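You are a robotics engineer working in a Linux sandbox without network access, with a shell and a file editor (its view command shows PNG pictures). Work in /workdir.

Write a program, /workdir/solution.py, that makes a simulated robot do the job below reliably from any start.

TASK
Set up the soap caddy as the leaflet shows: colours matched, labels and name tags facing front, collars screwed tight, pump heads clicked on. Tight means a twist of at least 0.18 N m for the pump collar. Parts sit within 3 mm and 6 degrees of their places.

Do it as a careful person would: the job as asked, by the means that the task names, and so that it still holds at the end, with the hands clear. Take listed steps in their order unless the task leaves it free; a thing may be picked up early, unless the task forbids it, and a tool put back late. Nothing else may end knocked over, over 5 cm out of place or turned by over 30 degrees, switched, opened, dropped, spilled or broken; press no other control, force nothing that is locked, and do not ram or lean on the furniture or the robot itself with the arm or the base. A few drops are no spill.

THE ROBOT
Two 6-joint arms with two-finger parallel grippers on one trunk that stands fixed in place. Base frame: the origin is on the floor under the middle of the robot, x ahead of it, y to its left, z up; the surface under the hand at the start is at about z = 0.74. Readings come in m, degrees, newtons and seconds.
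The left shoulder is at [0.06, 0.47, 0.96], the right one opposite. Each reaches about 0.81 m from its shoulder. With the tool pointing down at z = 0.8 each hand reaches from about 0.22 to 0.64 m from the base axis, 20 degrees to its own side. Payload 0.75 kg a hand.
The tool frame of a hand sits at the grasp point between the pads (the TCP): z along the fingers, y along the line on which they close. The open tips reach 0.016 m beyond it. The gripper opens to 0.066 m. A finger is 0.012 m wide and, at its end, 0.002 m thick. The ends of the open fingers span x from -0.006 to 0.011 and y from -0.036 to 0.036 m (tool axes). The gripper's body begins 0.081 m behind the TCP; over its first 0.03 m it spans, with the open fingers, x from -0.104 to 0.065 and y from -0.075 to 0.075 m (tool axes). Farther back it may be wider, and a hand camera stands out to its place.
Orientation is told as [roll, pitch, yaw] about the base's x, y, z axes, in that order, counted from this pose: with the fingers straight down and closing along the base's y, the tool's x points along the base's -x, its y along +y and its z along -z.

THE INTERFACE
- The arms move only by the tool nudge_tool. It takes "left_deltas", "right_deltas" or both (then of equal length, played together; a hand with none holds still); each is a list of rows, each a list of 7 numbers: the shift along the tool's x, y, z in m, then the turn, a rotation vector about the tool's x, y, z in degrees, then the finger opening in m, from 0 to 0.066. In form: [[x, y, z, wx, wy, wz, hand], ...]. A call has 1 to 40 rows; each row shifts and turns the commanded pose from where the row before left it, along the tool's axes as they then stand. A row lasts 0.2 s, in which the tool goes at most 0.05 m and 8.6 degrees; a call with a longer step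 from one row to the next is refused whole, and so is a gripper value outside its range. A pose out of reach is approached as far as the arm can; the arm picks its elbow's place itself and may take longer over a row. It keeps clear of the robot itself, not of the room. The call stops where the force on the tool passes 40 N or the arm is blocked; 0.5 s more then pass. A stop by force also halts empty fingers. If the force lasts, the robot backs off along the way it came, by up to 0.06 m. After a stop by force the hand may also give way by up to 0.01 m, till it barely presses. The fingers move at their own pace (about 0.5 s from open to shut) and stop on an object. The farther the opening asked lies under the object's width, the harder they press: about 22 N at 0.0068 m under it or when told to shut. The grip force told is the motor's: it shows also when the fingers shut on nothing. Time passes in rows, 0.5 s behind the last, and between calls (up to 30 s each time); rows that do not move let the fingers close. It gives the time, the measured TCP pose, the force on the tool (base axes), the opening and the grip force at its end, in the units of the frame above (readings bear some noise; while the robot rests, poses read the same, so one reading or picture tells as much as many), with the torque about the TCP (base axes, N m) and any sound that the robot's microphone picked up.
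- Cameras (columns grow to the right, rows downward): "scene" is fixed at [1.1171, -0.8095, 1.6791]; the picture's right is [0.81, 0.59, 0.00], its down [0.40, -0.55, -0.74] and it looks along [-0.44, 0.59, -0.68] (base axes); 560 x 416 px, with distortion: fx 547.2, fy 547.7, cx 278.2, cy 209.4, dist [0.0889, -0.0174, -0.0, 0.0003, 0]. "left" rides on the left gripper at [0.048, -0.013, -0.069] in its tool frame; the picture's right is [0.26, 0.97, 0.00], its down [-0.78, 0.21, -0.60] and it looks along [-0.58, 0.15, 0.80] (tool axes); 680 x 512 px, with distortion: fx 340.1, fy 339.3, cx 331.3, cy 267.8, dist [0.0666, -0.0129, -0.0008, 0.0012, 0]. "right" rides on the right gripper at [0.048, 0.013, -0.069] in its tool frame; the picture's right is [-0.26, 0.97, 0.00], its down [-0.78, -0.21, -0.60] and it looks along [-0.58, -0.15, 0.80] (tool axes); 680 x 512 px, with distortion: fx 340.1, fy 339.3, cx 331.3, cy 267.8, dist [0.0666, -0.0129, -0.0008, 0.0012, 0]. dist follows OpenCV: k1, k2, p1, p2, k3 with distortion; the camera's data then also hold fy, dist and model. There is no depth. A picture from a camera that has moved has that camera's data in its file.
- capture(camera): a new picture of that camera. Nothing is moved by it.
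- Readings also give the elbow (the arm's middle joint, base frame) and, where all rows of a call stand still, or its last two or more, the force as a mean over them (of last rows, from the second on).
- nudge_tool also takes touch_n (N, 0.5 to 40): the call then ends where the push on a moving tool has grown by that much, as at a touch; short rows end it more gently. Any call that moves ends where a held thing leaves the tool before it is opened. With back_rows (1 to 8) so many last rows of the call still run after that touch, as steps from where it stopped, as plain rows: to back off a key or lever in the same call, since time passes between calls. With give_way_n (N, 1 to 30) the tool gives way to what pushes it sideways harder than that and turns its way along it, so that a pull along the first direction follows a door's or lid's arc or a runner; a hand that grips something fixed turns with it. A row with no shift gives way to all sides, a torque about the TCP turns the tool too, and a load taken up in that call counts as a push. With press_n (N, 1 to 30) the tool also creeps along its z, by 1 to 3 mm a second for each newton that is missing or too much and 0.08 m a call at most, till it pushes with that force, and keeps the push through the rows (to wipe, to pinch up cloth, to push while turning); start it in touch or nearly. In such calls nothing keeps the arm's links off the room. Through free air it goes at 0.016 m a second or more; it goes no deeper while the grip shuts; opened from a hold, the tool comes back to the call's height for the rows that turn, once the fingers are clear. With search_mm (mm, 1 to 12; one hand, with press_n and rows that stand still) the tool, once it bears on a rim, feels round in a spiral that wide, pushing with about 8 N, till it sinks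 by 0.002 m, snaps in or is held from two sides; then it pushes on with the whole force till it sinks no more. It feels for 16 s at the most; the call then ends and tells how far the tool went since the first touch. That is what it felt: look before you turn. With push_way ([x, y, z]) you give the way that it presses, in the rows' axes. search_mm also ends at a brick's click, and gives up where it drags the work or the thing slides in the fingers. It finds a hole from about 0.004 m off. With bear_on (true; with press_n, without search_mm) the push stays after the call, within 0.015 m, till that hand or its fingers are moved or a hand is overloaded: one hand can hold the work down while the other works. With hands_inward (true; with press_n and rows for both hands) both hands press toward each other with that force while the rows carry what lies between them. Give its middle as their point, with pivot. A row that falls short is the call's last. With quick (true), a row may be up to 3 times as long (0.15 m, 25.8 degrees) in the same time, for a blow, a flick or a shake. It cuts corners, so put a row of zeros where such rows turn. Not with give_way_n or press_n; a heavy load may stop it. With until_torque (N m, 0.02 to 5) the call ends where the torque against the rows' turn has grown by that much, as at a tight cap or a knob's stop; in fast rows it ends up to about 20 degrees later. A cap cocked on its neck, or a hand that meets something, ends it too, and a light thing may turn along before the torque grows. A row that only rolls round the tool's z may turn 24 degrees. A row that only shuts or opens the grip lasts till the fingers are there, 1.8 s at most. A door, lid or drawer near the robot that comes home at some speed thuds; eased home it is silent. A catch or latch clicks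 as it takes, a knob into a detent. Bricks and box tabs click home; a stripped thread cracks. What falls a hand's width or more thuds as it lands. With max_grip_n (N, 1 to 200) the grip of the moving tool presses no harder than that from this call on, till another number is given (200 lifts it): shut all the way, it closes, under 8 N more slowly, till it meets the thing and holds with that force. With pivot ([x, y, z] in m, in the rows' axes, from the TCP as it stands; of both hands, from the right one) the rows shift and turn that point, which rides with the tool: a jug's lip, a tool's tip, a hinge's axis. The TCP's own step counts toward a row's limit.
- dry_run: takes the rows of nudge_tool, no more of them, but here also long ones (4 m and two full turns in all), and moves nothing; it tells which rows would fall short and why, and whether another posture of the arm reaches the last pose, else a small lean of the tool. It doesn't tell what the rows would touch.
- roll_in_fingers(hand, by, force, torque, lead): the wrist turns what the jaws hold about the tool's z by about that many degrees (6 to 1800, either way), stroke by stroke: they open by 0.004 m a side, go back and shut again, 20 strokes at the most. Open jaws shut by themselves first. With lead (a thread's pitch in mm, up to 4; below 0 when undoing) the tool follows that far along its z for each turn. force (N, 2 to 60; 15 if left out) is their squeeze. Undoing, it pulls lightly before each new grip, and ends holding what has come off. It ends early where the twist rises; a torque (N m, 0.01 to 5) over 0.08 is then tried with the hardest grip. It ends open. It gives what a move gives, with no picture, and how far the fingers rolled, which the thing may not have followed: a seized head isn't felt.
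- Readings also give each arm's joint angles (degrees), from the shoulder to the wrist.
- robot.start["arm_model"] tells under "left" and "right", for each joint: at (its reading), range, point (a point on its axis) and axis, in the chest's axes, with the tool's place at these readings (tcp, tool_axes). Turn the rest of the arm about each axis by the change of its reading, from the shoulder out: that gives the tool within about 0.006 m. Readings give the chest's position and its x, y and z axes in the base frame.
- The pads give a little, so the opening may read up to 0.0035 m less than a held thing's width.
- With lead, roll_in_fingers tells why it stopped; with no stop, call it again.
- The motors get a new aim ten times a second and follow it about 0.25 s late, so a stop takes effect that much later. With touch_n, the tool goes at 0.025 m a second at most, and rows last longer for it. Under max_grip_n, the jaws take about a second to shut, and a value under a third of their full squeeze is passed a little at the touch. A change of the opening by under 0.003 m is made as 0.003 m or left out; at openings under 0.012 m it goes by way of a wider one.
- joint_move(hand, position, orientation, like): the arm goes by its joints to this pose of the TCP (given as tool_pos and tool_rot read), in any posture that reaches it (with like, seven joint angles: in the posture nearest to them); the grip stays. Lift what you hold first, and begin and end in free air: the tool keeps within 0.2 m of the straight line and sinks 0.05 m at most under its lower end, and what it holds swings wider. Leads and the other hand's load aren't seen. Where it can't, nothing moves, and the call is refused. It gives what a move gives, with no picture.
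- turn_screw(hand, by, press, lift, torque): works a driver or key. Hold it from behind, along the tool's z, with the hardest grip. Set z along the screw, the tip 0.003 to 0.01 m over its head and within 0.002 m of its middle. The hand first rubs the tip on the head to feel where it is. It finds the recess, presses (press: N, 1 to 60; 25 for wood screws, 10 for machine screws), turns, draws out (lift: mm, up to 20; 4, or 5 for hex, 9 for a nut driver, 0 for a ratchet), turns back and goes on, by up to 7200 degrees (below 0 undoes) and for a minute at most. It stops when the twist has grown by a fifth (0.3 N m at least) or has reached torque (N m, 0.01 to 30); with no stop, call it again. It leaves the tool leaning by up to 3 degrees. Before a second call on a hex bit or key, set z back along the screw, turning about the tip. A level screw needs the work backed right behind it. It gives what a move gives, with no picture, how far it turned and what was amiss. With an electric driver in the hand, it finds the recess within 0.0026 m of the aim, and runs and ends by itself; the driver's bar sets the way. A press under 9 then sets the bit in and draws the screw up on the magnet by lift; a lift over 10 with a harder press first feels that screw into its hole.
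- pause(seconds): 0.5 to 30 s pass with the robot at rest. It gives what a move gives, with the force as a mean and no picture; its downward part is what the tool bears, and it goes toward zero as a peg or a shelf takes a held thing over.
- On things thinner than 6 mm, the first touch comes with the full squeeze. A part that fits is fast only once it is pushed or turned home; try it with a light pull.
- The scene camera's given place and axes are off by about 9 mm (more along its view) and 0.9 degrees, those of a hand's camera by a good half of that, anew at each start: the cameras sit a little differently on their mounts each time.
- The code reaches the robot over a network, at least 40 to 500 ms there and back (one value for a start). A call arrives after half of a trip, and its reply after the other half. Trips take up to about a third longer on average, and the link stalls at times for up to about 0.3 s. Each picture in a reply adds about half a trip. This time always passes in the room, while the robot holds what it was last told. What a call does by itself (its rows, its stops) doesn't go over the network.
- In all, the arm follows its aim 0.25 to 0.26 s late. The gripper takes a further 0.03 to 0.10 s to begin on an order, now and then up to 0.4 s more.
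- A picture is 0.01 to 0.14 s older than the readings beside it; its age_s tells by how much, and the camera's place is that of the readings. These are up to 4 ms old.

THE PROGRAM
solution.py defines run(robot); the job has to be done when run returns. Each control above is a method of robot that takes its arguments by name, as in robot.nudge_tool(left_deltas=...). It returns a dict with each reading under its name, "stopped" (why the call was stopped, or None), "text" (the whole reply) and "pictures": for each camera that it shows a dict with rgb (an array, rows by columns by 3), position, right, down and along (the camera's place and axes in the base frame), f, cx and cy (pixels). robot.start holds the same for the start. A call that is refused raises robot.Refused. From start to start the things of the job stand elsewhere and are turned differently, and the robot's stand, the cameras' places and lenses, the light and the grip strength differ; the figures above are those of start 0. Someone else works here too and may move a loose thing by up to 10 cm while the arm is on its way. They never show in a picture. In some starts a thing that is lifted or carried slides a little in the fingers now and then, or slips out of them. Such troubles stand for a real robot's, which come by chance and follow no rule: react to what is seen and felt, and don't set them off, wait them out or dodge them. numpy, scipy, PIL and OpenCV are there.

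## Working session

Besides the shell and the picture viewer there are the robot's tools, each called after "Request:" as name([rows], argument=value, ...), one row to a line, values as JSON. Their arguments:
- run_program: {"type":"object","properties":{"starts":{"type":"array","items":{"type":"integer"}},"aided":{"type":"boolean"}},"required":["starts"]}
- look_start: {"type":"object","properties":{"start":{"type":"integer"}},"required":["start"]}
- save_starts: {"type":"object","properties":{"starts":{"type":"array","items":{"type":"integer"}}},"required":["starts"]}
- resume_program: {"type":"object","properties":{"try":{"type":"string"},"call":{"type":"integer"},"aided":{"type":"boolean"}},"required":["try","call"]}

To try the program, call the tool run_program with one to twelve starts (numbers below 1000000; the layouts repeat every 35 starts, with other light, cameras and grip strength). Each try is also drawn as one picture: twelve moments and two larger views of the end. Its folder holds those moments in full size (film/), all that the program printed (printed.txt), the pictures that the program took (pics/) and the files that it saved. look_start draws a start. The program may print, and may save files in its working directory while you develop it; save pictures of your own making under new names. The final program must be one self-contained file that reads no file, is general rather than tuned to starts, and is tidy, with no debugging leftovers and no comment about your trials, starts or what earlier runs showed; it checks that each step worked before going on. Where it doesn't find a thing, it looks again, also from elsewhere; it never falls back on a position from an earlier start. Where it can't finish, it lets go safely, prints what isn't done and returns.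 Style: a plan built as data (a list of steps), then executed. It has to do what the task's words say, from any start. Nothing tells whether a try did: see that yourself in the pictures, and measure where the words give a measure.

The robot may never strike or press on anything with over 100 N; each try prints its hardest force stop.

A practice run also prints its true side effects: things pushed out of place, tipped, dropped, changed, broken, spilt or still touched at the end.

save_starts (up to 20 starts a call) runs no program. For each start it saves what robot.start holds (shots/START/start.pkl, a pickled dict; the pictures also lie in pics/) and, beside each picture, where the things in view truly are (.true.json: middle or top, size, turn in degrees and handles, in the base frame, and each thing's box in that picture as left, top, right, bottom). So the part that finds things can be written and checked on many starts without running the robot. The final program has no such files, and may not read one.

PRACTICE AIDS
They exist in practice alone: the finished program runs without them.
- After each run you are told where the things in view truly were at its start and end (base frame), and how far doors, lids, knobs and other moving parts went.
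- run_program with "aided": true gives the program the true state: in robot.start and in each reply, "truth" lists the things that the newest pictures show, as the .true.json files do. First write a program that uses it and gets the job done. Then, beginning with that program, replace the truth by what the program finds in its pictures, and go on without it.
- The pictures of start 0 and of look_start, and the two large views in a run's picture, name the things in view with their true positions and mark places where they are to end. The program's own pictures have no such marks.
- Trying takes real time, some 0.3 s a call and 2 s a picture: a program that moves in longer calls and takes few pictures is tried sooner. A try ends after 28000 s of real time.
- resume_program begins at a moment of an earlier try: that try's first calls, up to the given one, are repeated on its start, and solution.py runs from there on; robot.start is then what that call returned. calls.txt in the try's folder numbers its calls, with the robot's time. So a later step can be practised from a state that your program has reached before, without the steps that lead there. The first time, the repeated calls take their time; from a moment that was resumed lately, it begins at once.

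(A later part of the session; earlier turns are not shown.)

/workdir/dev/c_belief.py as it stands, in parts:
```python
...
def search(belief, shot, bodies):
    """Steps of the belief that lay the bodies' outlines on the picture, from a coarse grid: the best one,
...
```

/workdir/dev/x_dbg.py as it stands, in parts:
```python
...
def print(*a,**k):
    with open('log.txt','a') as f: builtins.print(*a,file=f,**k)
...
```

```bash
cd /workdir; cat dev/j_holds.py dev/x_dbg.py
```

```text
# ---------------------------------------------------------------------- choosing an arm and a hold

ALL_ROUND, WEAK_COST = range(0, 360, 15), 3.0
Grip = namedtuple("Grip", "point azimuths width depth is_weak", defaults=(False,))
GRIPS = {
    "pocket": [Grip((0, y, CADDY_TOP), ALL_ROUND, 0.0, 19) for y in (-7, 0, 7)],
    "tag": [Grip((0, 0, 30), (0, 180), 44.0, 4), Grip((0, 0, 30), (90, 270), 4.2, 4)],
    "bottle": [Grip((0, 0, 112.5), ALL_ROUND, 23.4, 3)],
    "pump": [Grip((0, 0, 122), ALL_ROUND, 13.2, 4)],
    "collar": [Grip((0, 0, 9), ALL_ROUND, 31.0, 4)],
    "clip": [Grip((0, 0, 8), (0, 180), 21.8, 3),
             Grip((-1.5, 0, 8), [a + b for a in (0, 180) for b in (-45, -32, -20, 20, 32, 45)], 25.5, 4, True),
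             Grip((6.7, 3.1, 8), (70, 250), 38.4, 4, True), Grip((6.7, -3.1, 8), (110, 290), 38.4, 4, True)],
    "head": [Grip((0, 0, 9), [a + b for a in (0, 180) for b in range(-45, 46, 15)], 23.6, 4)],
}
HOVER, APPROACH = 35.0, 60.0
RELAY_COST, PASS_COST, DEAR = 2.0, 3.5, 10.0
STROKE_STEP, STROKE_OPENING, CADDY_GYRATION = 5, 42.0, 68.0
Hold = namedtuple("Hold", "tool point width opening cost is_weak", defaults=(False,))
Leg = namedtuple("Leg", "arm hold site cost passes", defaults=((),))


class Site(namedtuple("Site", "base seat way")):
    """A thing's pose on a base (or in the world), and the straight way by which it leaves, in its own axes."""

    @property
    def frame(self):
        return self.base.frame @ self.seat if self.base else self.seat


def hold_at(point, axes, width, depth, cost, is_weak=False):
    """A hold in a thing's frame: the point between the pads lies at a depth behind the fingers' tips."""
    return Hold(pose(point - axes @ (FINGERTIP - depth * UP), axes), np.array(point), width,
                min(width + 18, 60) if width else 0, cost + WEAK_COST * is_weak, is_weak)


HOLDS = {kind: [hold_at(point, leaning(lean, azimuth, camera_up), width, depth,
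                        (lean / (35 if kind == "bottle" and not camera_up else 60)) ** 2, is_weak)
                for point, azimuths, width, depth, is_weak in grips
                for azimuth, lean, camera_up in itertools.product(azimuths, range(0, 73, 6), (False, True))]
         for kind, grips in GRIPS.items()}
PASSING_HOLDS = [hold_at((0, 0, 18) - axes[:, 2] * (0, 14, 10), axes, 4.2, 4, 0)
                 for axes in (leaning(lean, 90, False) for lean in range(90, 271, 30))]


def hold_costs(arm, room, holds, sites, checked=True):
    """What it costs an arm to have a thing at each site with each hold; endless where it can't.
    A weak hold will do on open ground only. The hand may graze the margin round its balls at a price."""
    stops = np.array([[site.frame, site.frame @ pose(site.way), raised(site.frame, HOVER)] for site in sites])
    joints, costs = arm.solve(stops[:, None] @ np.array([hold.tool for hold in holds])[:, None])
    twist = np.ptp(joints, axis=2).max(-1)
    costs = np.where(twist < 1.2, costs.max(-1) + 0.5 * twist ** 2, np.inf) + [hold.cost for hold in holds]
    costs[np.ix_([site.base is not None for site in sites], [hold.is_weak for hold in holds])] = np.inf
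    openings = np.array([hold.opening for hold in holds])
    for opening in set(openings) if checked else ():
        pairs = np.argwhere(np.isfinite(costs) & (openings == opening))
        for batch in np.array_split(pairs, len(pairs) // 500 + 1) if len(pairs) else ():
            balls = arm.balls(joints[tuple(batch.T)][:, :2].reshape(-1, 6), opening)
            links, hand = [room.gaps(part, enough).reshape(-1, 2).min(1)
                           for part, enough in zip(np.split(balls, [LINK_BALLS], axis=1), (12.0, 0.5))]
            costs[tuple(batch.T)] += np.where(np.minimum(links, hand + 1.3) < 0, np.inf,
                                              0.03 * (12 - links) ** 2 + (0.5 - hand) ** 2)
    return costs


def thinned(choices, most):
    """Of an arm's holds that can be used and differ in azimuth alone, keep the cheapest few."""
    kept = []
    for arm, holds, costs in choices:
        counts, picks = Counter(), []
        for k in np.argsort(costs)[:np.isfinite(costs).sum()]:
            sort = (holds[k].width, *holds[k].tool[2, :3].round(2))
            counts[sort] += 1
            picks += [k] * (counts[sort] <= most)
        kept.append((arm, [holds[k] for k in picks], costs[picks]))
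    return kept


def cheapest(legs):
    return min(legs, key=lambda leg: leg.cost)


def best_legs(choices, room, sites, checked=True):
    """For each site the cheapest leg, out of choices of an arm, its holds and what they cost elsewhere."""
    legs = [Leg(None, None, site, np.inf) for site in sites]
    for arm, holds, elsewhere in choices:
        if holds:
            for k, costs in enumerate(hold_costs(arm, room, holds, sites, checked) + elsewhere):
                if costs.min() < legs[k].cost:
                    legs[k] = Leg(arm, holds[costs.argmin()], sites[k], costs.min())
    return legs


def choices_at(arms, room, kind, site, failed=()):
    """Each arm with the holds and what they cost at a site; they cost more for being like those that have failed."""
    axes = np.array([hold.tool[:3, :3] for hold in HOLDS[kind]])
    shunned = sum(2 * np.exp(((axes * hold.tool[:3, :3]).sum((1, 2)) - 3) / 0.08) for hold in failed)
    return [(arm, HOLDS[kind], hold_costs(arm, room, HOLDS[kind], [site])[0] + shunned) for arm in arms]


def plan_carry(arms, room, kind, fetch, goals, rests, relays=3):
    """The first leg of the best way to one of the goals, given the choices for fetching the thing. The way may
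    lead by rests, where the thing is put down and taken anew. If there is none, the cost is endless."""
    best = cheapest(best_legs(thinned(fetch, 24), room, goals))
    if best.cost < RELAY_COST + 2 or not rests():
        return best
    fetch, bring = thinned(fetch, 2), thinned(choices_at(arms, room, kind, goals[0]), 2)
    hopes = [first.cost + second.cost + RELAY_COST
             for first, second in zip(best_legs(fetch, room, rests(), False), best_legs(bring, room, rests(), False))]
    order = [k for k in np.argsort(hopes) if np.isfinite(hopes[k])]
    while order and hopes[order[0]] < best.cost - 0.3:
        sites, order = [rests()[k] for k in order[:60]], order[60:]
        for first, second in zip(best_legs(fetch, room, sites), best_legs(bring, room, sites)):
            best = cheapest([best, first._replace(cost=first.cost + second.cost + RELAY_COST)])
    if best.cost < DEAR or relays < 2:
        return best
    by_bearing = {(leg.arm, leg.site.base, round(yaw_of(leg.site.frame) / 30)): leg
                  for leg in sorted(best_legs(fetch, room, rests()), key=lambda leg: -leg.cost) if leg.cost < best.cost}
    firsts = list(by_bearing.values())
    if not firsts:
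        return best
    costs = {arm: hold_costs(arm, room, HOLDS[kind], [leg.site for leg in firsts])
             + [[leg.cost + RELAY_COST] for leg in firsts] for arm in arms}
    second = plan_carry(arms, room, kind, [(arm, HOLDS[kind], costs[arm].min(0)) for arm in arms], goals, rests,
                        relays - 1)
    if second.cost < best.cost:
        first = firsts[costs[second.arm][:, [hold is second.hold for hold in HOLDS[kind]]].argmin()]
        return first._replace(cost=second.cost)
    return best


def easiest(arms, room, kind, site):
    return best_legs([(arm, HOLDS[kind], 0) for arm in arms], room, [site])[0]


def plan_passes(first, last):
    """The leg on which a tag goes from one leg's arm and hold to another's, from hand to hand in the air."""
    if not np.isfinite(first.cost + last.cost):
        return Leg(None, None, last.site, np.inf)

    def crowding(holds):
        ways = np.array([hold.tool[:3, 2] for hold in (first.hold, *holds, last.hold)])
        return (ways[1:] * ways[:-1]).sum(1).max()

    others = min(itertools.product(PASSING_HOLDS, repeat=1 if first.arm is last.arm else 2), key=crowding)
    return Leg(first.arm, first.hold, last.site, first.cost + last.cost + PASS_COST, (*others, last.hold))


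def plan_meeting(giver, room, hold):
    """The joint angles at which an arm best offers what it has, for the other arm to take with a hold; or None."""
    taker, chance, count = giver.other, np.random.default_rng(0), 6000
    middle = (giver.shoulder.frame[1, 3] + taker.shoulder.frame[1, 3]) / 2
    frames = np.tile(np.eye(4), (count, 1, 1))
    frames[:, :3, :3] = Rotation.from_quat(chance.normal(size=(count, 4))).as_matrix()
    frames[:, :3, 3] = chance.uniform((-30, middle - 60, 130), (60, middle + 60, 230), (count, 3))
    (giving, costs), (taking, more) = [
        arm.solve(frames[:, None] @ np.array([tool, tool @ pose(-APPROACH * UP)]))
        for arm, tool in ((giver, inverse(giver.held.local)), (taker, hold.tool))]
    costs = costs.max(1) + more.max(1) + 0.05 * ((giving[:, 0] - giver.joints) ** 2).sum(1)
    costs += 2 * (np.ptp(giving, axis=1).max(1) + np.ptp(taking, axis=1).max(1))
    for k in np.argsort(costs)[:np.isfinite(costs).sum()]:
        hands = giver.balls(giving[k], giver.hold.opening), taker.balls(taking[k], hold.opening)
        if room.gaps(np.array(hands)).min() > 20 and Room([], hands[0][0]).gaps(hands[1]).min() > 0:
            return giving[k, 0]
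    return None


def free_spots(room, kind, frames):
    """Sites at those of the frames where a thing stands free, however it is turned."""
    reach = np.linalg.norm(SHAPES[kind].start[:, :2], axis=1).max()
    skin = np.vstack([circle(radius, z)[::2] for radius in (reach, reach / 2, 0)
                      for z in np.arange(10, SHAPES[kind].start[:, 2].max() + 25, 14)])
    gaps = room.gaps(np.array([np.c_[carry(frame, skin), np.full(len(skin), 8.5)] for frame in frames]))
    return [Site(None, frame @ upright(0, 0, 0, yaw), 25 * UP) for frame, gap in zip(frames, gaps) if gap > 0
            for yaw in range(0, 360, 30)]


def plan_stroke(arms, room, centre):
    """The arm and the tool poses, STROKE_STEP apart, for the longest easy clockwise turn of a collar."""
    best, count = (0, None, None), 360 // STROKE_STEP
    for arm, lean, camera_up in itertools.product(arms, range(0, 61, 6), (False, True)):
        tools = np.array([pose(centre + 8 * UP - axes @ (FINGERTIP - 4 * UP), axes) for axes in (
            leaning(lean, -STROKE_STEP * k, camera_up) for k in range(count))])
        joints, costs = arm.solve(tools)
        costs = np.maximum(costs, arm.solve(raised(tools, HOVER))[1])
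        able = np.isfinite(costs)
        if able.any():
            costs[able] += np.where(room.gaps(arm.balls(joints[able], STROKE_OPENING), enough=2.0) > 0, 0, np.inf)
        costs[np.abs(joints - np.roll(joints, 1, axis=0)).max(1) > 0.3] = np.inf
        for first in np.flatnonzero(np.isfinite(costs)):
            span = (first + np.arange(count // 2 + 1)) % count
            span = span[np.isfinite(costs[span].cumsum())]
            worth = (len(span) - 1) / (1 + 0.5 * costs[span].mean() + (lean / 60) ** 2)
            if worth > best[0]:
                best = (worth, arm, pose(-centre) @ tools[span])
    return best[1:]


def pocket_holds():
    """The holds in which shut fingers fit into a pocket, each with how far they may go from there toward
    its walls at -x and -y, and toward those at +x and +y."""
    blades = np.vstack([np.linspace(*solid, 60).reshape(-1, 3) for solid in fingers(0, [BLADE]).solids])
    holds = []
    for hold in HOLDS["pocket"]:
        inside = carry(hold.tool, blades)
        inside = inside[inside[:, 2] < CADDY_TOP, :2]
        if np.abs(inside).max() < POCKET_HALF - 2.5 and tilt_of(hold.tool) > 131:
            holds.append((hold, -POCKET_HALF - inside.min(0), POCKET_HALF - inside.max(0)))
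    return holds


def pulls_toward(caddy, target):
    """Pulls at the caddy's pockets: how far off the target each leaves it, the pocket and the pull in the
    caddy's axes, the walls that the fingers bear on, and the caddy's pose after it."""
    wanted = step_between(np.eye(4), inverse(caddy.frame) @ target)[[0, 1, 5]] * [1, 1, CADDY_GYRATION]
    for pocket in np.array([(POCKET_X, y) for y in (-PITCH, 0, PITCH)]):
        walls = np.zeros(2)
        for _ in range(3):
            x, y = pocket + POCKET_HALF * walls
            effect = np.linalg.pinv([[1, 0, -y / CADDY_GYRATION], [0, 1, x / CADDY_GYRATION]])
            pull = np.linalg.lstsq(effect, wanted, rcond=None)[0]
            walls = np.sign(pull) * (np.abs(unit(pull)) > 0.4)
        for share in (1, 0.75, 0.55, 0.4, 0.25):
            step = share * effect @ pull
            end = caddy.frame @ upright(*step[:2], 0, np.degrees(step[2] / CADDY_GYRATION))
            if abs(step[2]) < 0.35 * CADDY_GYRATION:
                yield size(wanted - step), pocket, share * pull, walls, upright(*end[:2, 3], 0, yaw_of(end))


def plan_pull(arms, room, caddy, target):
    """The best pull of the caddy toward a pose: its leg, the fingers' way to the pocket's wall, the pull
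    from there, and the caddy's pose after it."""
    rim = skin_of("caddy", np.eye(4), 4.0)
    rim, holds, best = rim[np.abs(rim[:, 2] - 8) < 2], pocket_holds(), (np.inf,)

    def clearance(frame):
        return room.gaps(np.c_[carry(frame, rim), np.zeros(len(rim))][None])[0]

    for left_over, pocket, pull, walls, end in sorted(pulls_toward(caddy, target), key=lambda option: option[0]):
        if left_over < best[0] and clearance(end) > min(2, clearance(caddy.frame)):
            site = Site(caddy, upright(*pocket, 0), np.r_[pull + 12 * walls, 0])
            leg = best_legs([(arm, [hold for hold, _, _ in holds], 0) for arm in arms], room, [site])[0]
            if left_over + 2 * leg.cost < best[0]:
                slack = next(np.where(walls > 0, high, low) * abs(walls) for hold, low, high in holds if hold is leg.hold)
                best = (left_over + 2 * leg.cost, leg, np.r_[slack, 0], np.r_[pull, 0], end)
    if not np.isfinite(best[0]):
        raise Trouble("the caddy is out of reach")
    return best[1:]


import pickle, time, os, sys, traceback
np.set_printoptions(precision=2,suppress=True,linewidth=220)
D=np.degrees
import builtins
def print(*a,**k):
    with open('log.txt','a') as f: builtins.print(*a,file=f,**k)
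def say(*a): print('FAILED',*a); builtins.print(*a)
def mm(x): return np.r_[x[:3],D(x[3:])]
NPIC=[0]; LOOKS=[]
def overlay(shot,things,name,k=1):
    im=shot.view.rgb.copy()
    for t in things:
        if getattr(t,'lost',False) or not shot.may_show(t): continue
        for p in shot.outline(t,spacing=5.).pixels: cv2.circle(im,tuple((p*8).astype(int)),5,(255,0,0) if getattr(t,'colour',0)!='orange' else (0,0,255),-1,cv2.LINE_AA,3)
    NPIC[0]+=1; cv2.putText(im,f'{NPIC[0]} {name}',(5,20),0,.6,(255,255,0),2)
    cv2.imwrite(f'o{NPIC[0]:03d}.jpg',im[...,::-1],[1,92])
_note=Arm.note; LOG=[]
_aim_at=Arm.aim_at
def aim_at(self,aim): self._abs=aim.copy(); _aim_at(self,aim)
Arm.aim_at=aim_at
def save_log(): pickle.dump(LOG,open('log.pkl','wb'))
def note(self,reply):
    _note(self,reply); LOG.append((self.side,self.joints,np.array(reply[self.side+'_ft_force']),np.array(reply[self.side+'_moment']),getattr(self,'_abs',None),self.ways.copy(),str(self.held),reply['time'])); self._abs=None
    extra=[l for l in reply['text'].split('\n') if not l.startswith(('left_','right_','time','chest','right joints','left joints','stops so far'))]
    if extra: print('      !',reply['time'],extra)
Arm.note=note
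def state(a): s=a.side; r=a.reply; return f"t={r['time']} F={np.array(r[s+'_ft_force'])} M={np.array(r[s+'_moment'])} w={a.width:.1f}/{r[s+'_finger_force']}"
def kit_of(truth):
    b=np.mean([t['centre'] for t in truth if t['name']=='square pump bottle'],0)*1000; p=np.mean([t['centre'] for t in truth if t['name']=='dip tube pump'],0)*1000
    d=p-b; yaw=np.arctan2(d[1],d[0])-np.arctan2(580,-22); R=spin([0,0,yaw]); o=b+R@[40,290,0]; o[2]=740
    return pose(o,R)
def dbg_survey(cell,shots):
    for sh in shots: overlay(sh,cell.things,'survey')
_look=Cell.look
def look(cell,arm,name=None,things=None):
    name=name or sys._getframe(1).f_code.co_name
    t=time.process_time(); before=arm.frame; m=_look(cell,arm,things)
    print('   look',NPIC[0]+1,name,'tool',mm(step_between(before,arm.frame)),arm.side[0],' '.join(f'{k}:{v:.2f}' for k,v in m.items() if v<.5 or k in(arm.held,arm.other.held) or k.kind=='caddy' or (name=='survey' and k.kind in('tray','rack','leaflet'))),f'{time.process_time()-t:.1f}s')
    overlay(cell.last_shot,cell.things,name); back=inverse(arm.camera.frame)
    LOOKS.append(dict(n=NPIC[0],call=cell.robot.r_calls(),side=arm.side,width=arm.width,tool=back@arm.frame,cam=arm.camera.frame,things=[(t.kind,t.colour,back@t.frame,m.get(t),t is arm.held) for t in cell.things])); pickle.dump(LOOKS[-1],open('looks.pkl','ab')); return m
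Cell.look=lambda cell,arm,things=None: look(cell,arm,sys._getframe(1).f_code.co_name,things)
def save_state(cell,name):
    r=cell.robot; cell.robot=None; cell.last_shot=None
    for a in cell.arms.values(): a.robot=None; a.reply={k:v for k,v in a.reply.items() if k!='pictures'}
    import copy
    pickle.dump(dump(cell),open(name+'.pkl','wb')); cell.robot=r
    for a in cell.arms.values(): a.robot=r
    print('SAVED',name,'call',r.calls)
def dump(cell):
    import io
    class P(pickle.Pickler):
        def persistent_id(self,o):
            if isinstance(o,type) and globals().get(o.__name__) is o and o.__module__==Cell.__module__: return ('class',o.__name__)
            if isinstance(o,Shape):
                for k,v in SHAPES.items():
                    if v is o: return ('shape',k)
    f=io.BytesIO(); P(f).dump(cell); return f.getvalue()
def load_state(path,robot):
    import io
    class U(pickle.Unpickler):
        def persistent_load(self,p): return globals()[p[1]] if p[0]=='class' else SHAPES[p[1]]
    cell=U(io.BytesIO(pickle.load(open(path,'rb')))).load(); cell.robot=robot
    for a in cell.arms.values(): a.robot=robot; a.other=cell.arms['left' if a.side=='right' else 'right']
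    return cell
class Counted:
    def __init__(s,r): s.r=r; s.calls=0; s.start=r.start; s.Refused=r.Refused
    def r_calls(s): return s.calls
    def __getattr__(s,n):
        f=getattr(s.r,n)
        def g(**k):
            r=f(**k); s.calls+=1
            if r.get('truth') and 'pictures' in r and r['pictures']: s.truth=r['truth']
            return r
        return g
def sweep(cell,arm,T): cell.travel(arm,arm.solve(T)[0])
def rel(a,b,T=np.eye(4)): return mm(step_between(T,inverse(b.frame)@a.frame))
def see(cell,a,P,d,rise,az=None,name='see',**k):
    q=cell.viewpoint(a,np.array(P,float),d,rise,[] if az is None else [about('z',az)[:,1]],**k); cell.travel(a,q); return look(cell,a,name)
def calib(cell):
    for a,g in((cell.arms['right'],-1),(cell.arms['left'],1)):
        a.relax()
        see(cell,a,(50,g*290,10),330,70,spare=140); see(cell,a,(60,g*260,10),260,55,90,spare=140); see(cell,a,(30,g*40,30),260,55); see(cell,a,(20,g*290,30),260,60,0,spare=140)

def desc(leg,t):
    z=-(t.frame@leg.hold.tool)[:3,2]; return f"{leg.arm.side} lean {D(np.arccos(min(z[2],1))):.0f} az {D(np.arctan2(z[1],z[0]))%360:.0f} {'up' if leg.hold.tool[2,0]>0 else 'down'} w{leg.hold.width} cost {leg.cost:.2f}"
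def inhand(a): return rel(a.held,a.tool,inverse(a.hold.tool))
NAME=dict(tag='name tag',bottle='square pump bottle',pump='dip tube pump',collar='pump collar',head='press-on pump head',clip='lock clip')
MID=dict(tag=(0,0,18),bottle=(0,0,59.5),pump=(0,0,71.5),collar=(0,0,8),head=(13.3,0,10.5),clip=(6.7,0,6))
def err(cell,t):
    c=[(carry(inverse(cell.K),1000*np.array(u['centre']))-carry(t.frame,MID[t.kind]),u) for u in getattr(cell.robot,'truth',[]) if u['name']==NAME[t.kind]]
    if not c: return 'no truth'
    e,u=min(c,key=lambda x:size(x[0])); return f"truth-belief {e}"
def dbg_shot(cell,arm,shot,name,*a):
    overlay(shot,cell.things,name); print('   look',NPIC[0],name,*a)
def dbg_held(cell,arm,shots,*a):
    for sh in shots: overlay(sh,cell.things,'held')
    print('   look',NPIC[0],'held'+'2'*(len(shots)-1),*a)
def put_in(cell,t,c):
    leg=cell.fetch(t,cell.places(t.kind,c)); cell.deposit(leg.arm,leg.site)
def tr(cell,*ts):
    out=[]
    for t in ts:
        c=[carry(inverse(cell.K),1000*np.array(u['centre'])) for u in cell.robot.truth if u['name']==NAME[t.kind]]
        out.append(f"{t.kind} {min(c,key=lambda x:size(x-carry(t.frame,MID[t.kind]))).round(1) if c else None}")
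    return ' '.join(out)
def yaws(cell,arm,force=False):
    if not YAWS or not cell.robot.start.get('truth') or not any(t.parent for t in cell.all('clip')): return ''
    old=cell.robot.truth; cell.robot.capture(camera='scene'); out=[]; T=cell.robot.truth; cell.robot.truth=old
    P=[(carry(inverse(cell.K),1000*np.array(u['centre'])),u) for u in T]; B=[(p,u) for p,u in P if u['name']==NAME['bottle']]
    for p,u in sorted(P,key=lambda x:(x[1]['name'],x[0][1])):
        if u['name'] in (NAME['clip'],NAME['head']) and p[2]>70 and B:
            q,v=min(B,key=lambda b:abs(b[0][1]-p[1])); k='clip' if 'clip' in u['name'] else 'head'; a=u['yaw']-90-yaw_of(cell.K)
            d=p-about('z',a)@MID[k]-q; out.append(f"{k[0]}({d[0]:.0f},{d[1]:.0f},{u['yaw']-v['yaw']:.0f}d)")
    return 'TRUE '+' '.join(out)
YAWS=True
Thing.failed_holds=[]
```

```bash
cd /workdir; cat dev/h_cell.py dev/i_find.py; cat tmp/sm.sh tmp/lg.sh
```

```text
# ---------------------------------------------------------------------- the table and what is on it

PARKED = joints_for(pose((330, 0, 110), TOOL_DOWN))[0]


class Thing(Body):
    """A part of the kit. It is lost while its place is not known, and missed by pictures that should show it."""

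    def __init__(self, belief, kind, local, doubt, colour=None):
        super().__init__(belief, None, local, doubt, SHAPES[kind], TONES.get(colour or kind))
        self.kind, self.colour, self.missed, self.failed_holds = kind, colour, 0, []
        self.lost = self.is_fast = self.is_faint = False
        self.last_site = self.next_site = None

    def __str__(self):
        return f"{self.colour} {self.kind}" if self.colour else self.kind


def flat(shift, turn):
    """The doubt of something that stands on a level surface."""
    return spread((shift, shift, 0.05), (0.05, 0.05, turn))


def ground(x, y):
    """The height of the surface at a spot."""
    return TRAY_FLOOR * (np.abs(TRAYS - (x, y)) < TRAY_HALF).all(1).any()


def spots(xs, ys):
    return [upright(x, y, ground(x, y)) for x in xs for y in ys]


class Cell:
    """The robot, the kit, and looking at the kit."""

    def __init__(self, robot, kit):
        """kit: the pose of the world's frame in the robot's base frame, roughly."""
        self.robot, self.belief = robot, Belief()
        self.stand = Body(self.belief, None, inverse(kit), spread(0, 0))
        self.stand.loosen(spread((14, 14, 3), (0.2, 0.2, 0.9)), kit[:3, 3])
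        self.arms = {side: Arm(robot, self.belief, self.stand, side) for side in SIGN}
        for side, arm in self.arms.items():
            arm.other = self.arms["left" if side == "right" else "right"]
        self.things = [Thing(self.belief, kind, frame, spread(*doubt)) for kind, frame, doubt in FIXTURES]
        for kind, colour in LOOSE_PARTS:
            self.things.append(Thing(self.belief, kind, np.eye(4), spread(0, 0), colour))
            self.things[-1].lost = True
        self.caddy, = self.all("caddy")

    def all(self, kind, colour=None):
        return [thing for thing in self.things if thing.kind == kind and colour in (None, thing.colour)]

    def holder_of(self, thing):
        return next((arm for arm in self.arms.values() if arm.held is thing), None)

    def shot(self, arm):
        view = View(self.robot.capture(camera=arm.side)["pictures"][arm.side])
        return Shot(view, arm.camera, [(arm.tool, 1.0), (arm.other.tool, 2.0), (arm.other.palm, 4.0)], self.things)

    def fit(self, shot, things):
        """Fit things to a picture, first those whose places are well known, then the others one by one.
        Returns how well each that should show there matches; a bottle is also borne out by what sits on it."""
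        doubts = {thing: thing.doubt_against(thing.parent) for thing in things
                  if thing.kind != "holder" and not thing.lost and shot.may_show(thing) and len(shot.outline(thing)) >= 12}
        known = [thing for thing in doubts if doubts[thing] < 1.3]
        matches = self.fit_together(shot, known, 0.6 if known and known[0].doubt_against(shot.camera) > 6 else 0.45)
        for thing in sorted(doubts, key=doubts.get):
            if thing not in matches and (doubts[thing] < 3 or shot.share_shown(thing) > 0.55):
                matches.update(self.fit_together(shot, [thing], 0.45 if doubts[thing] < 3 else 0.65))
        for thing, match in list(matches.items()):
            if thing.parent in matches and thing.parent is not self.caddy:
                matches[thing.parent] = max(matches[thing.parent], match)
        for thing, match in matches.items():
            if match > 0.5:
                thing.missed = 0
            elif match < 0.3 and (thing.kind, thing.colour) in LOOSE_PARTS and shot.share_shown(thing) > 0.6:
                thing.missed += 1
        return matches

    def fit_together(self, shot, things, least):
        kept, matches = self.belief.keep(), {}
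        while things:
            matches.update(settle(self.belief, shot, things))
            worst = min(matches[thing] for thing in things)
            if worst > least:
                break
            self.belief.restore(kept)
            things = [thing for thing in things if matches[thing] > min(least, worst + 0.15)]
        return matches

    def look(self, arm, things=None):
        self.last_shot = self.shot(arm)
        return self.fit(self.last_shot, self.things if things is None else things)

    def room(self, arm=None, without=(), later=()):
        """What is in an arm's way: the things, and the other arm where it is and will later be."""
        things = [thing for thing in self.things if thing not in without
                  and not any(thing.rides_on(each.tool) for each in self.arms.values())]
        if arm is None:
            return Room(things)
        balls = arm.other.balls(np.array([arm.other.joints, *later])).reshape(-1, 4)
        tips = np.r_[carry(arm.other.frame, FINGERTIP), 25]
        return Room(things, np.vstack([balls[balls[:, 3] > 7], tips]) + [0, 0, 0, 8])

    def travel(self, arm, joints, later=()):
        """Take an arm to joint angles by a clear route. The other arm makes way if it stands in that
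        route, or where the arm will be later."""
        room = self.room(arm)
        is_free = Room([], room.balls).gaps(arm.balls(np.array([joints, *later]))).min() > 10
        path = route(arm, room, joints) if is_free or arm.other.held else None
        if path is None and not arm.other.held:
            self.park(arm.other)
            path = route(arm, self.room(arm), joints)
        if path is None:
            raise Trouble(f"no clear route for the {arm.side} arm")
        arm.fly(path)

    def park(self, arm):
        path = route(arm, self.room(arm), PARKED)
        if path is None:
            raise Trouble(f"the {arm.side} arm cannot get out of the way")
        arm.fly(path)

    def viewpoint(self, arm, point, distance, rise, across=(), later=(), spare=15.0):
        """Joint angles from which an arm's camera sees a point, as near as may be to a distance and an
        angle of rise, and square to the lines in across; None if there are none. spare: how near the
        point the line of sight may pass through things."""
        grid = np.array(list(itertools.product(distance * np.array([0.8, 1, 1.25, 1.6]), range(10, 90, 11),
                                               range(0, 360, 20), range(0, 360, 45))))
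        far, up, around, roll = grid.T
        axes = Rotation.from_euler("ZYZ", np.c_[around, -90 - up, roll], degrees=True).as_matrix() @ about("x", -8)
        back = np.c_[np.cos(np.radians(around)), np.sin(np.radians(around)), np.tan(np.radians(up))]
        cameras = np.tile(np.eye(4), (len(grid), 1, 1))
        cameras[:, :3, :3], cameras[:, :3, 3] = axes, point + far[:, None] * unit(back)
        joints, costs = arm.solve(cameras @ inverse(arm.camera.local))
        costs += 6 * np.log(far / distance) ** 2 + ((up - rise) / 20) ** 2 + 0.15 * ((joints - arm.joints) ** 2).sum(1)
        costs += 5 * sum((unit(back) @ unit(line)) ** 2 for line in across)
        order = np.argsort(costs)[:np.isfinite(costs).sum()]
        room, screens = self.room(arm, later=later), self.room(arm, [thing for thing in self.things if thing.lost], later)
        for batch in np.array_split(order, len(order) // 60 + 1) if len(order) else ():
            sight = point + np.linspace(spare, far[batch] - 20, 20).T[..., None] * unit(back[batch])[:, None]
            clear = (room.gaps(arm.balls(joints[batch]), 100.0) > arm.berth + 1) & \
                (screens.gaps(np.concatenate([sight, np.zeros(sight.shape[:2] + (1,))], -1)) > 0)
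            if clear.any():
                return joints[batch[clear.argmax()]]
        return None


# ---------------------------------------------------------------------- finding things

TABLE_HEIGHT, DOUBTFUL = 740.0, 2
SCANNED_YAWS = {"caddy": range(-60, 61, 6), "bottle": range(-45, 45, 15), "tag": range(-90, 90, 15),
                "clip": range(0, 360, 15), "head": range(0, 360, 15), "collar": [0], "pump": []}
LOOKOUTS = [(50, -290), (50, 290), (30, 0)] + [(x, y) for x in (180, -40) for y in (-400, -140, 140, 400)]
Print = namedtuple("Print", "x half_width heights plain_heights contrast faces")
PRINTED = {"bottle": Print(25.0, 12, (49, 88), (40, 96), 0.22, 4), "tag": Print(2.0, 15, (26, 28), (21, 33), 0.12, 2)}


class NotFound(Exception):
    """Something was searched for in vain."""


def square(half, pitch):
    """Points on a level grid about the origin."""
    line = np.arange(pitch / 2 - half, half, pitch)
    return np.stack(np.meshgrid(line, line, [0.0]), -1).reshape(-1, 3)


def scan(shot, body, centre, offsets, yaws, blur=2.0):
    """Try an upright body at offsets from a centre. Returns the best share of its outline on edges, and the pose."""
    best = (0.0, None)
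    for yaw in yaws:
        outline = shot.whole_outline(body, upright(*centre, yaw), max(body.shape.radius / 8, 4))
        if len(outline) > 5:
            pixels = shot.view.project(outline.seen + (offsets @ shot.camera.frame[:3, :3])[:, None])
            scores = outline.scores(pixels, blur) / len(outline)
            if scores.max() > best[0]:
                best = (scores.max(), upright(*(centre + offsets[scores.argmax()]), yaw))
    return best


def find_kit(picture):
    """The pose of the kit in the robot's base frame, from its two trays in the scene's picture; or None."""
    belief, view = Belief(), View(picture)
    shot = Shot(view, Body(belief, None, view.stated, spread(6, 0.6)))
    shape = Shape([[carry(frame, ring) for ring in SHAPES["tray"].solids[0]] for kind, frame, _ in FIXTURES[:2]])
    trays = Body(belief, None, np.eye(4), flat(40, 3), shape, TONES["tray"])
    trays.local = scan(shot, trays, np.array([520, 0, TABLE_HEIGHT]), square(260, 6.5), range(-15, 16, 3))[1]
    adjust(belief, shot, [trays], (4, 3, 2, 1.4, 1))
    return trays.frame if shot.outline(trays).match() > 0.4 else None


def print_contrast(shot, thing, frame):
    """How much brighter the front face is where its print belongs than where it is plain; 0 if not in view."""
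    x, half, *strips, _, _ = PRINTED[thing.kind]
    frame = inverse(shot.camera.frame) @ frame
    points = carry(frame, [[(x, y, z) for y in np.linspace(-half, half, 15) for z in heights] for heights in strips])
    pixels = shot.view.project(points)
    clear = (shot.view.shows(pixels) & unscreened(points.reshape(-1, 3), shot.screens(thing)).reshape(2, -1)).all(0)
    if clear.mean() < 0.5 or unit(points[0, 0]) @ frame[:3, 0] > -0.2:
        return 0.0
    return np.subtract(*sample(shot.view.tones, pixels)[:, clear, 0].mean(1))


class Finder(Cell):
    """Finding where things stand."""

    @property
    def missing(self):
        return [thing for thing in self.things if thing.lost and thing.kind != "holder"]

    def nearest_arm(self, point):
        """The arm to look at a point with: a free one if there is one."""
        return min(self.arms.values(), key=lambda arm: size(arm.shoulder.frame[:3, 3] - point) + 1e3 * bool(arm.held))

    def locate(self, thing, across=()):
        """Look at a thing from one side after another, ever less sure of its place; then search for it.
        The first look is square to the lines in across."""
        middle = carry(thing.frame, thing.shape.middle)
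        arm = self.nearest_arm(middle)
        for attempt, arm in enumerate((arm, arm, arm.other)):
            joints = self.viewpoint(arm, middle, 130 + thing.shape.radius, 60, across, spare=thing.shape.radius)
            if joints is not None and not arm.held:
                arm.opening = OPEN
                self.travel(arm, joints)
                if self.look(arm).get(thing, 0) > (0.45 if thing.parent else 0.6):
                    return
                across = [middle - arm.camera.frame[:3, 3]]
                thing.loosen(flat(3 * (attempt + 1), 4 * (attempt + 1)))
        thing.lost, thing.missed = True, 0
        self.find_lost(middle[:2])

    def review(self):
        """Make sure of the things that pictures have cast doubt on. One that has not moved just shows faintly."""
        for thing in self.things:
            if thing.missed >= DOUBTFUL and not thing.lost and not self.holder_of(thing):
                print('   review', thing)
                before = thing.frame
                self.locate(thing)
                thing.is_faint = size(step_between(before, thing.frame)[:3]) < 2
        self.find_lost()

    def find_lost(self, near=None):
        """Search the table, from a spot on if one is given, till nothing is missing."""
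        for spot in LOOKOUTS if near is None else [near] + sorted(LOOKOUTS, key=lambda spot: size(spot - near)):
            if self.missing:
                self.survey(spot)
        if self.missing:
            raise NotFound("not found: " + ", ".join(map(str, self.missing)))

    def survey(self, spot):
        """Look at a spot of the table from several sides, and seek the lost things in these pictures."""
        point, shots = np.r_[spot, 15.0], []
        arm = self.nearest_arm(point)
        try:
            for distance, rise, across in ((330, 70, []), (260, 55, [(0, 1, 0)]), (260, 60, [(1, 0, 0)])):
                joints = self.viewpoint(arm, point, distance, rise, across, spare=140)
                if joints is not None:
                    arm.opening = 0.0 if arm.held else OPEN
                    self.travel(arm, joints)
                    self.look(arm)
                    shots.append(self.last_shot.frozen())
            absent = set()
            for thing in self.missing:
                if str(thing) not in absent and not self.seek(thing, point, shots):
                    absent.add(str(thing))
            dbg_survey(self, shots)
        finally:
            if shots:
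                self.belief.drop_from(shots[0].camera)

    def seek(self, thing, point, shots):
        """Scan pictures for a thing about a point, and test the likeliest poses in all of them."""
        room = self.room(without=self.missing + self.all("holder"))
        kept, best = self.belief.keep(), (0.6, None)
        for shot in shots:
            hits = []
            for centre in point + square(180, 90):
                centre[2], offsets = ground(*centre[:2]), square(45, 3)
                offsets = offsets[room.gaps(np.c_[centre + offsets + 19 * UP, np.full(len(offsets), 8)][:, None]) > 0]
                if len(offsets) and (centre - shot.camera.frame[:3, 3]) @ shot.camera.frame[:3, 2] > 120:
                    hits.append(scan(shot, thing, centre, offsets, SCANNED_YAWS[thing.kind]))
            for score, frame in sorted(hits, key=lambda hit: -hit[0])[:4]:
                if score > 0.2:
                    match = self.test(thing, frame, shots)
                    print('      hit', thing, round(score, 2), round(match, 2), thing.frame[:3, 3], round(yaw_of(thing.frame)))
                    if match > best[0]:
                        best = (match, self.belief.keep())
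                    self.belief.restore(kept)
            if best[0] > 0.75:
                break
        if best[1]:
            self.belief.restore(best[1])
            thing.loosen(flat(1.5, 2))
            if thing.kind in PRINTED:
                self.face_front(thing, shots)
        return not thing.lost

    def test(self, thing, frame, shots):
        """Put a thing at a pose, fit it to the pictures that show it, and tell how well they bear it out."""
        frame[2, 3] = ground(*frame[:2, 3])
        thing.put(None, frame, flat(3, 6))
        thing.lost = False
        shots = [shot for shot in shots if shot.may_show(thing) and shot.share_shown(thing) > 0.5]
        for shot in shots:
            self.fit_together(shot, [thing], 0.0)
        outlines = [shot.outline(thing) for shot in shots]
        return sum(outline.match() * len(outline) for outline in outlines) / (sum(map(len, outlines)) + 8)

    def face_front(self, thing, shots):
        """Of a thing's like faces, make that one its front which has the print."""
        mark = PRINTED[thing.kind]
        frames = [thing.local @ upright(0, 0, 0, 360 * k / mark.faces) for k in range(mark.faces)]
        contrasts = [max(print_contrast(shot, thing, frame) for shot in shots) for frame in frames]
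        print('      print', thing, np.array(contrasts))
        if max(contrasts) > contrasts[0] + mark.contrast:
            thing.local = frames[np.argmax(contrasts)]
#!/bin/bash
# sm.sh RUN : summary
grep -aE "^(STEP|==|TROUBLE|FAILED|DONE)|seated|tightened|review|   drag|      ! " /workdir/runs/$1/log.txt | sed -E 's/ in its place at the//; s/ station//; s/\[ +/[/g; s/  +/ /g' | cut -c1-${2:-170}
#!/bin/bash
# lg.sh RUN 'from regex' 'to regex' [width] [max lines]
awk -v a="$2" -v b="$3" '!on&&$0~a{on=1;print;next} on{print; if($0~b) exit}' /workdir/runs/$1/log.txt | grep -av "   hit\|^SAVED" | sed -E 's/\[ +/[/g; s/  +/ /g; s/truth-belief/tb/' | cut -c1-${4:-170} | head -${5:-60}
```

```bash
cd /workdir; grep -an "TROUBLE\|FAILED\|^STEP" runs/057_start149/log.txt | tail -20; awk '/^STEP 20/{f=1} f' runs/057_start149/log.txt | cut -c1-260 | head -70
```

```text
206:STEP 9 stand the purple bottle in its pocket call 160 t 346.2 cpu 144
223:STEP 10 stand the orange bottle in its pocket call 188 t 407.8 cpu 149
240:STEP 11 stand the teal bottle in its pocket call 218 t 454.9 cpu 153
257:STEP 12 put a pump into the teal bottle call 248 t 499.9 cpu 157
273:STEP 13 put a pump into the orange bottle call 279 t 554.8 cpu 163
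289:STEP 14 put a pump into the purple bottle call 308 t 597.9 cpu 167
305:STEP 15 put a collar on the teal bottle call 339 t 641.3 cpu 171
321:STEP 16 screw the teal bottle's collar tight call 368 t 684.6 cpu 175
334:STEP 17 put a collar on the orange bottle call 430 t 834.0 cpu 180
350:STEP 18 screw the orange bottle's collar tight call 459 t 876.7 cpu 184
362:STEP 19 put a collar on the purple bottle call 506 t 1001.9 cpu 187
378:STEP 20 screw the purple bottle's collar tight call 535 t 1041.6 cpu 190
388:TROUBLE screw the purple bottle's collar tight : the left arm was held up: stopped in row 34 (left hand): the held thing left the tool; the commanded pose is now the measured one 582
393:TROUBLE screw the purple bottle's collar tight : the left arm was held up: stopped in row 17 (left hand): the held thing left the tool; the commanded pose is now the measured one 592
400:TROUBLE screw the purple bottle's collar tight : the left arm was held up: stopped in row 20 (left hand): the held thing left the tool; the commanded pose is now the measured one 603
405:TROUBLE screw the purple bottle's collar tight : the left arm was held up: stopped in row 17 (left hand): the held thing left the tool; the commanded pose is now the measured one 612
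410:TROUBLE screw the purple bottle's collar tight : the left arm was held up: stopped in row 20 (left hand): the held thing left the tool; the commanded pose is now the measured one 622
411:FAILED Could not screw the purple bottle's collar tight: the left arm was held up: stopped in row 20 (left hand): the held thing left the tool; the commanded pose is now the measured one.
412:STEP 33 take the hands away call 622 t 1250.3 cpu 196
414:FAILED Not done: screw the purple bottle's collar tight; slide the purple lock clip on; slide the orange lock clip on; slide the teal lock clip on; see that the teal lock clip sits right; click a head onto the teal bottle; see that the orange lock clip sits right; click a head onto the orange bottle; see that the purple lock clip sits right; click a head onto the purple bottle; see that the teal bottle's head faces front; see that the orange bottle's head faces front; see that the purple bottle's head faces front; take the hands away
STEP 20 screw the purple bottle's collar tight call 535 t 1041.6 cpu 190
   stroke left 37 8.537736562175269e-07
   look 183 sighted tool [ 0.23 -0.06  0.26 -0.03 -0.06  0.16] l caddy:0.70 0.2s
   look 184 sighted tool [ 0.22 -0.26 -0.11 -0.07 -0.06 -0.05] l caddy:0.69 0.2s
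   look 185 sighted tool [ 0.27  0.07  0.41 -0.11  0.04  0.11] l caddy:0.70 0.2s
   look 186 sighted tool [ 0.31 -0.31  0.37 -0.09 -0.09  0.01] l caddy:0.70 0.2s
   look 187 sighted tool [ 0.39 -0.1   0.1  -0.05 -0.06  0.06] l caddy:0.71 collar:0.47 0.2s
   look 188 sighted tool [ 0.67 -0.35  0.06 -0.15 -0.09  0.16] l caddy:0.72 0.2s
   look 189 sighted tool [ 0.01 -0.19  0.25 -0.01 -0.02 -0.04] l caddy:0.72 0.2s
      ! 1172.2 ['stopped in row 34 (left hand): the held thing left the tool; the commanded pose is now the measured one']
TROUBLE screw the purple bottle's collar tight : the left arm was held up: stopped in row 34 (left hand): the held thing left the tool; the commanded pose is now the measured one 582
   stroke left 37 8.537736562175269e-07
   look 190 sighted tool [ 0.51 -0.52  0.38 -0.11 -0.16 -0.02] l caddy:0.66 purple tag:0.13 0.3s
   look 191 sighted tool [ 0.32 -0.23  0.25 -0.1  -0.05  0.05] l caddy:0.66 purple tag:0.13 0.3s
      ! 1194.0 ['stopped in row 17 (left hand): the held thing left the tool; the commanded pose is now the measured one']
TROUBLE screw the purple bottle's collar tight : the left arm was held up: stopped in row 17 (left hand): the held thing left the tool; the commanded pose is now the measured one 592
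   review purple tag
   look 192 locate tool [ 0.26 -0.26  1.13 -0.06 -0.04  0.  ] l caddy:0.78 0.2s
   stroke left 37 8.537736562175269e-07
   look 193 sighted tool [ 0.09 -0.46 -0.08 -0.05 -0.05  0.  ] l caddy:0.64 0.2s
   look 194 sighted tool [ 0.42 -0.32  0.18 -0.06 -0.07  0.05] l caddy:0.63 0.2s
      ! 1215.5 ['stopped in row 20 (left hand): the held thing left the tool; the commanded pose is now the measured one']
TROUBLE screw the purple bottle's collar tight : the left arm was held up: stopped in row 20 (left hand): the held thing left the tool; the commanded pose is now the measured one 603
   stroke left 37 8.537736562175269e-07
   look 195 sighted tool [ 0.   -0.63 -0.24 -0.1  -0.01  0.04] l caddy:0.65 0.2s
   look 196 sighted tool [ 0.48 -0.4   0.51 -0.07 -0.09  0.05] l caddy:0.62 0.2s
      ! 1232.7 ['stopped in row 17 (left hand): the held thing left the tool; the commanded pose is now the measured one']
TROUBLE screw the purple bottle's collar tight : the left arm was held up: stopped in row 17 (left hand): the held thing left the tool; the commanded pose is now the measured one 612
   stroke left 37 8.537736562175269e-07
   look 197 sighted tool [ 0.01 -0.41  0.06 -0.04 -0.06  0.  ] l caddy:0.65 0.2s
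   look 198 sighted tool [ 0.3  -0.28  0.57 -0.07 -0.07  0.08] l caddy:0.64 0.2s
      ! 1250.3 ['stopped in row 20 (left hand): the held thing left the tool; the commanded pose is now the measured one']
TROUBLE screw the purple bottle's collar tight : the left arm was held up: stopped in row 20 (left hand): the held thing left the tool; the commanded pose is now the measured one 622
FAILED Could not screw the purple bottle's collar tight: the left arm was held up: stopped in row 20 (left hand): the held thing left the tool; the commanded pose is now the measured one.
STEP 33 take the hands away call 622 t 1250.3 cpu 196
SAVED s34 call 627
FAILED Not done: screw the purple bottle's collar tight; slide the purple lock clip on; slide the orange lock clip on; slide the teal lock clip on; see that the teal lock clip sits right; click a head onto the teal bottle; see that the orange lock clip sits ri
DONE call 627 t 1258.8 cpu 196
```

```bash
cd /workdir/tmp; sed -n 362,390p ../runs/057_start149/log.txt | cut -c1-220; grep -a "tightened" ../runs/057_start149/log.txt | cut -c1-420; cat m.py; python3 m.py 057_start149 183 185 188 189 191 192
```

```text
STEP 19 put a collar on the purple bottle call 506 t 1001.9 cpu 187
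== collar left lean 0 az 92 down w31.0 cost 0.01 [-52.27  33.53 124.1 ] passes 0
   look 172 sighted tool [-0.34  0.14  0.76  0.07  0.18  0.09] l  0.1s
   look 173 sighted tool [-0.49  0.23  0.2   0.03  0.18  0.06] l  0.1s
   look 174 grasp tool [-0.13 -0.04  0.19 -0.05  0.08  0.11] l  0.1s
   look 175 held [np.float64(0.86), np.float64(0.83), np.float64(0.79), np.float64(0.86)] [ 0.11  0.11 -1.36 -0.04  1.34  0.  ]
   look 177 held2 [np.float64(0.83), np.float64(0.79), np.float64(0.56), np.float64(0.79)] [ 0.04  0.07 -1.52 -0.07  0.93 -0.  ]
   look 178 line_up tool [ 0.17  0.06  0.16 -0.01 -0.03  0.01] l caddy:0.72 collar:0.86 0.2s
      own [-0.57 -0.31 43.91 -0.15 -0.05 -0.03] [ 0.11  0.06 -1.69 -0.13  0.94 -0.  ] truth-belief [ -1.6  -71.07 -52.05]
   look 179 line_up tool [ 0.08  0.01 -0.11  0.   -0.   -0.02] r caddy:0.90 collar:0.86 0.3s
      obs [-0.43 -0.82 43.15  0.07 -0.27 -0.04] [ 0.65  0.08 -0.97  0.15  0.79 -0.01] truth-belief [ -1.67 -70.5  -51.31]
   look 181 held2 [np.float64(0.81), np.float64(0.76), np.float64(0.74), np.float64(0.81)] [-0.02  0.07 -1.28 -0.05  0.87 -0.02]
      home [ 1.15 -1.01  0.29 -0.34 -0.07  0.05] t=1036.8 F=[ 0.2 -1.   9. ] M=[-0.06 -0.03  0.02] w=30.0/32.7 truth-belief [ -3.48 -70.52  -8.45]
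   look 182 sighted tool [ 0.23 -0.16  0.11 -0.07 -0.06  0.02] l caddy:0.71 0.2s
   seated [ 0.12 -0.15  1.56  2.21  2.31 -0.  ] truth-belief [ -3.1  -70.98 -10.02] 535 
SAVED s20 call 535
STEP 20 screw the purple bottle's collar tight call 535 t 1041.6 cpu 190
   stroke left 37 8.537736562175269e-07
   look 183 sighted tool [ 0.23 -0.06  0.26 -0.03 -0.06  0.16] l caddy:0.70 0.2s
   look 184 sighted tool [ 0.22 -0.26 -0.11 -0.07 -0.06 -0.05] l caddy:0.69 0.2s
   look 185 sighted tool [ 0.27  0.07  0.41 -0.11  0.04  0.11] l caddy:0.70 0.2s
   look 186 sighted tool [ 0.31 -0.31  0.37 -0.09 -0.09  0.01] l caddy:0.70 0.2s
   look 187 sighted tool [ 0.39 -0.1   0.1  -0.05 -0.06  0.06] l caddy:0.71 collar:0.47 0.2s
   look 188 sighted tool [ 0.67 -0.35  0.06 -0.15 -0.09  0.16] l caddy:0.72 0.2s
   look 189 sighted tool [ 0.01 -0.19  0.25 -0.01 -0.02 -0.04] l caddy:0.72 0.2s
      ! 1172.2 ['stopped in row 34 (left hand): the held thing left the tool; the commanded pose is now the measured one']
TROUBLE screw the purple bottle's collar tight : the left arm was held up: stopped in row 34 (left hand): the held thing left the tool; the commanded pose is now the measured one 582
   stroke left 37 8.537736562175269e-07
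   look 190 sighted tool [ 0.51 -0.52  0.38 -0.11 -0.16 -0.02] l caddy:0.66 purple tag:0.13 0.3s
   tightened True 2 [0.02 0.11 0.1  0.14 0.07 0.03 0.12 0.33 0.21 0.11 0.17 0.44] [ -0.11  -0.53 108.26  -0.99   0.22 119.96] truth-belief [-2.56  0.33 -0.57]
   tightened True 6 [0.03 0.04 0.01 0.04 0.01 0.23 0.32] [ -0.27  -0.34 108.62   0.63   1.44 119.95] truth-belief [-0.42  0.7  -0.96]
import sys,cv2,numpy as np
r=sys.argv[1]; ims=[cv2.imread(f'/workdir/runs/{r}/o{int(k):03d}.jpg') for k in sys.argv[2:]]
n=2 if len(ims)<=4 else 3
while len(ims)%n: ims.append(0*ims[0])
im=np.vstack([np.hstack(ims[i:i+n]) for i in range(0,len(ims),n)]); s=min(1,1500/im.shape[1]); cv2.imwrite('/workdir/tmp/a.png',cv2.resize(im,None,fx=s,fy=s,interpolation=cv2.INTER_AREA))
```

View /workdir/tmp/a.png

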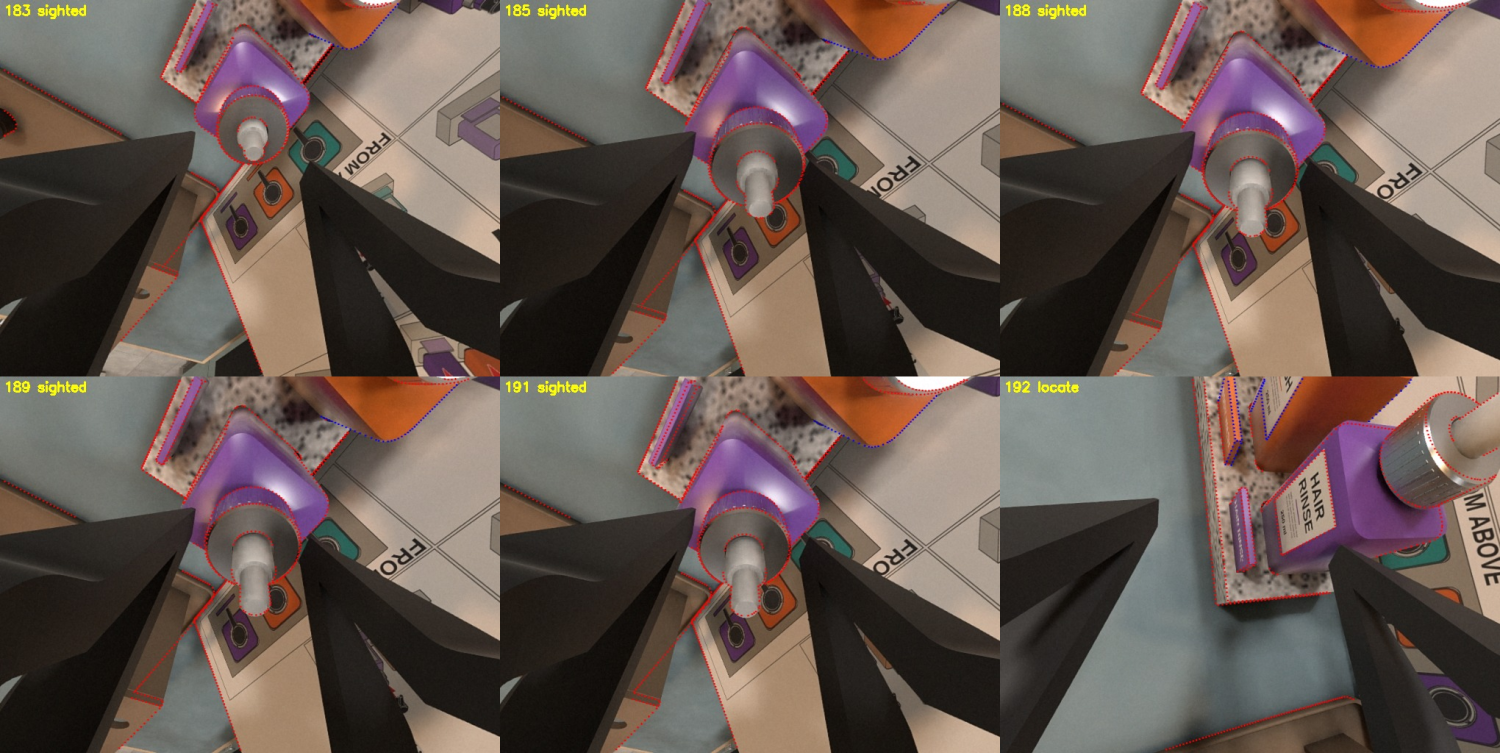

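```bash
cd /workdir; python3 - <<'E'
import glob,re
rows=[]
for f in sorted(glob.glob('runs/05[2-7]_start*/log.txt')):
    L=open(f,errors='ignore').read().split('\n')
    seated=home=None;n=0
    for l in L:
        if l.startswith('      home'): home=l
        if l.startswith('   seated'): seated=l
        if l.startswith('   stroke'): st=l.split()[1:3]; 
        if l.startswith('   tightened') and seated and home:
            g=lambda s:[float(x) for x in re.search(r'\[([^\]]*)\]',s).group(1).split()]
            h=g(home)[2]; s=g(seated)[2]; left=int(l.split()[2]); 
            z0=115.7+max(h,0)+s; steps=(z0-107.8)/0.0441-left
            rows.append((f[5:17],h,s,left,round(steps),l.split()[1],st,len(g(l)),g(l)[-1]))
import numpy as np
for r in rows: 
    if abs(r[4]-181)>12 or r[5]!='True': print(r)
a=np.array([r[4] for r in rows]); print(len(a),np.percentile(a,[0,5,25,50,75,95,100]))
a=np.array([r[3] for r in rows]); print(np.percentile(a,[0,5,25,50,75,95,100]))
a=np.array([r[7] for r in rows]); print(np.percentile(a,[0,5,25,50,75,95,100]))
E
```

```text
Traceback (most recent call last):
  File "<stdin>", line 14, in <module>
  File "<stdin>", line 11, in <lambda>
AttributeError: 'NoneType' object has no attribute 'group'
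```

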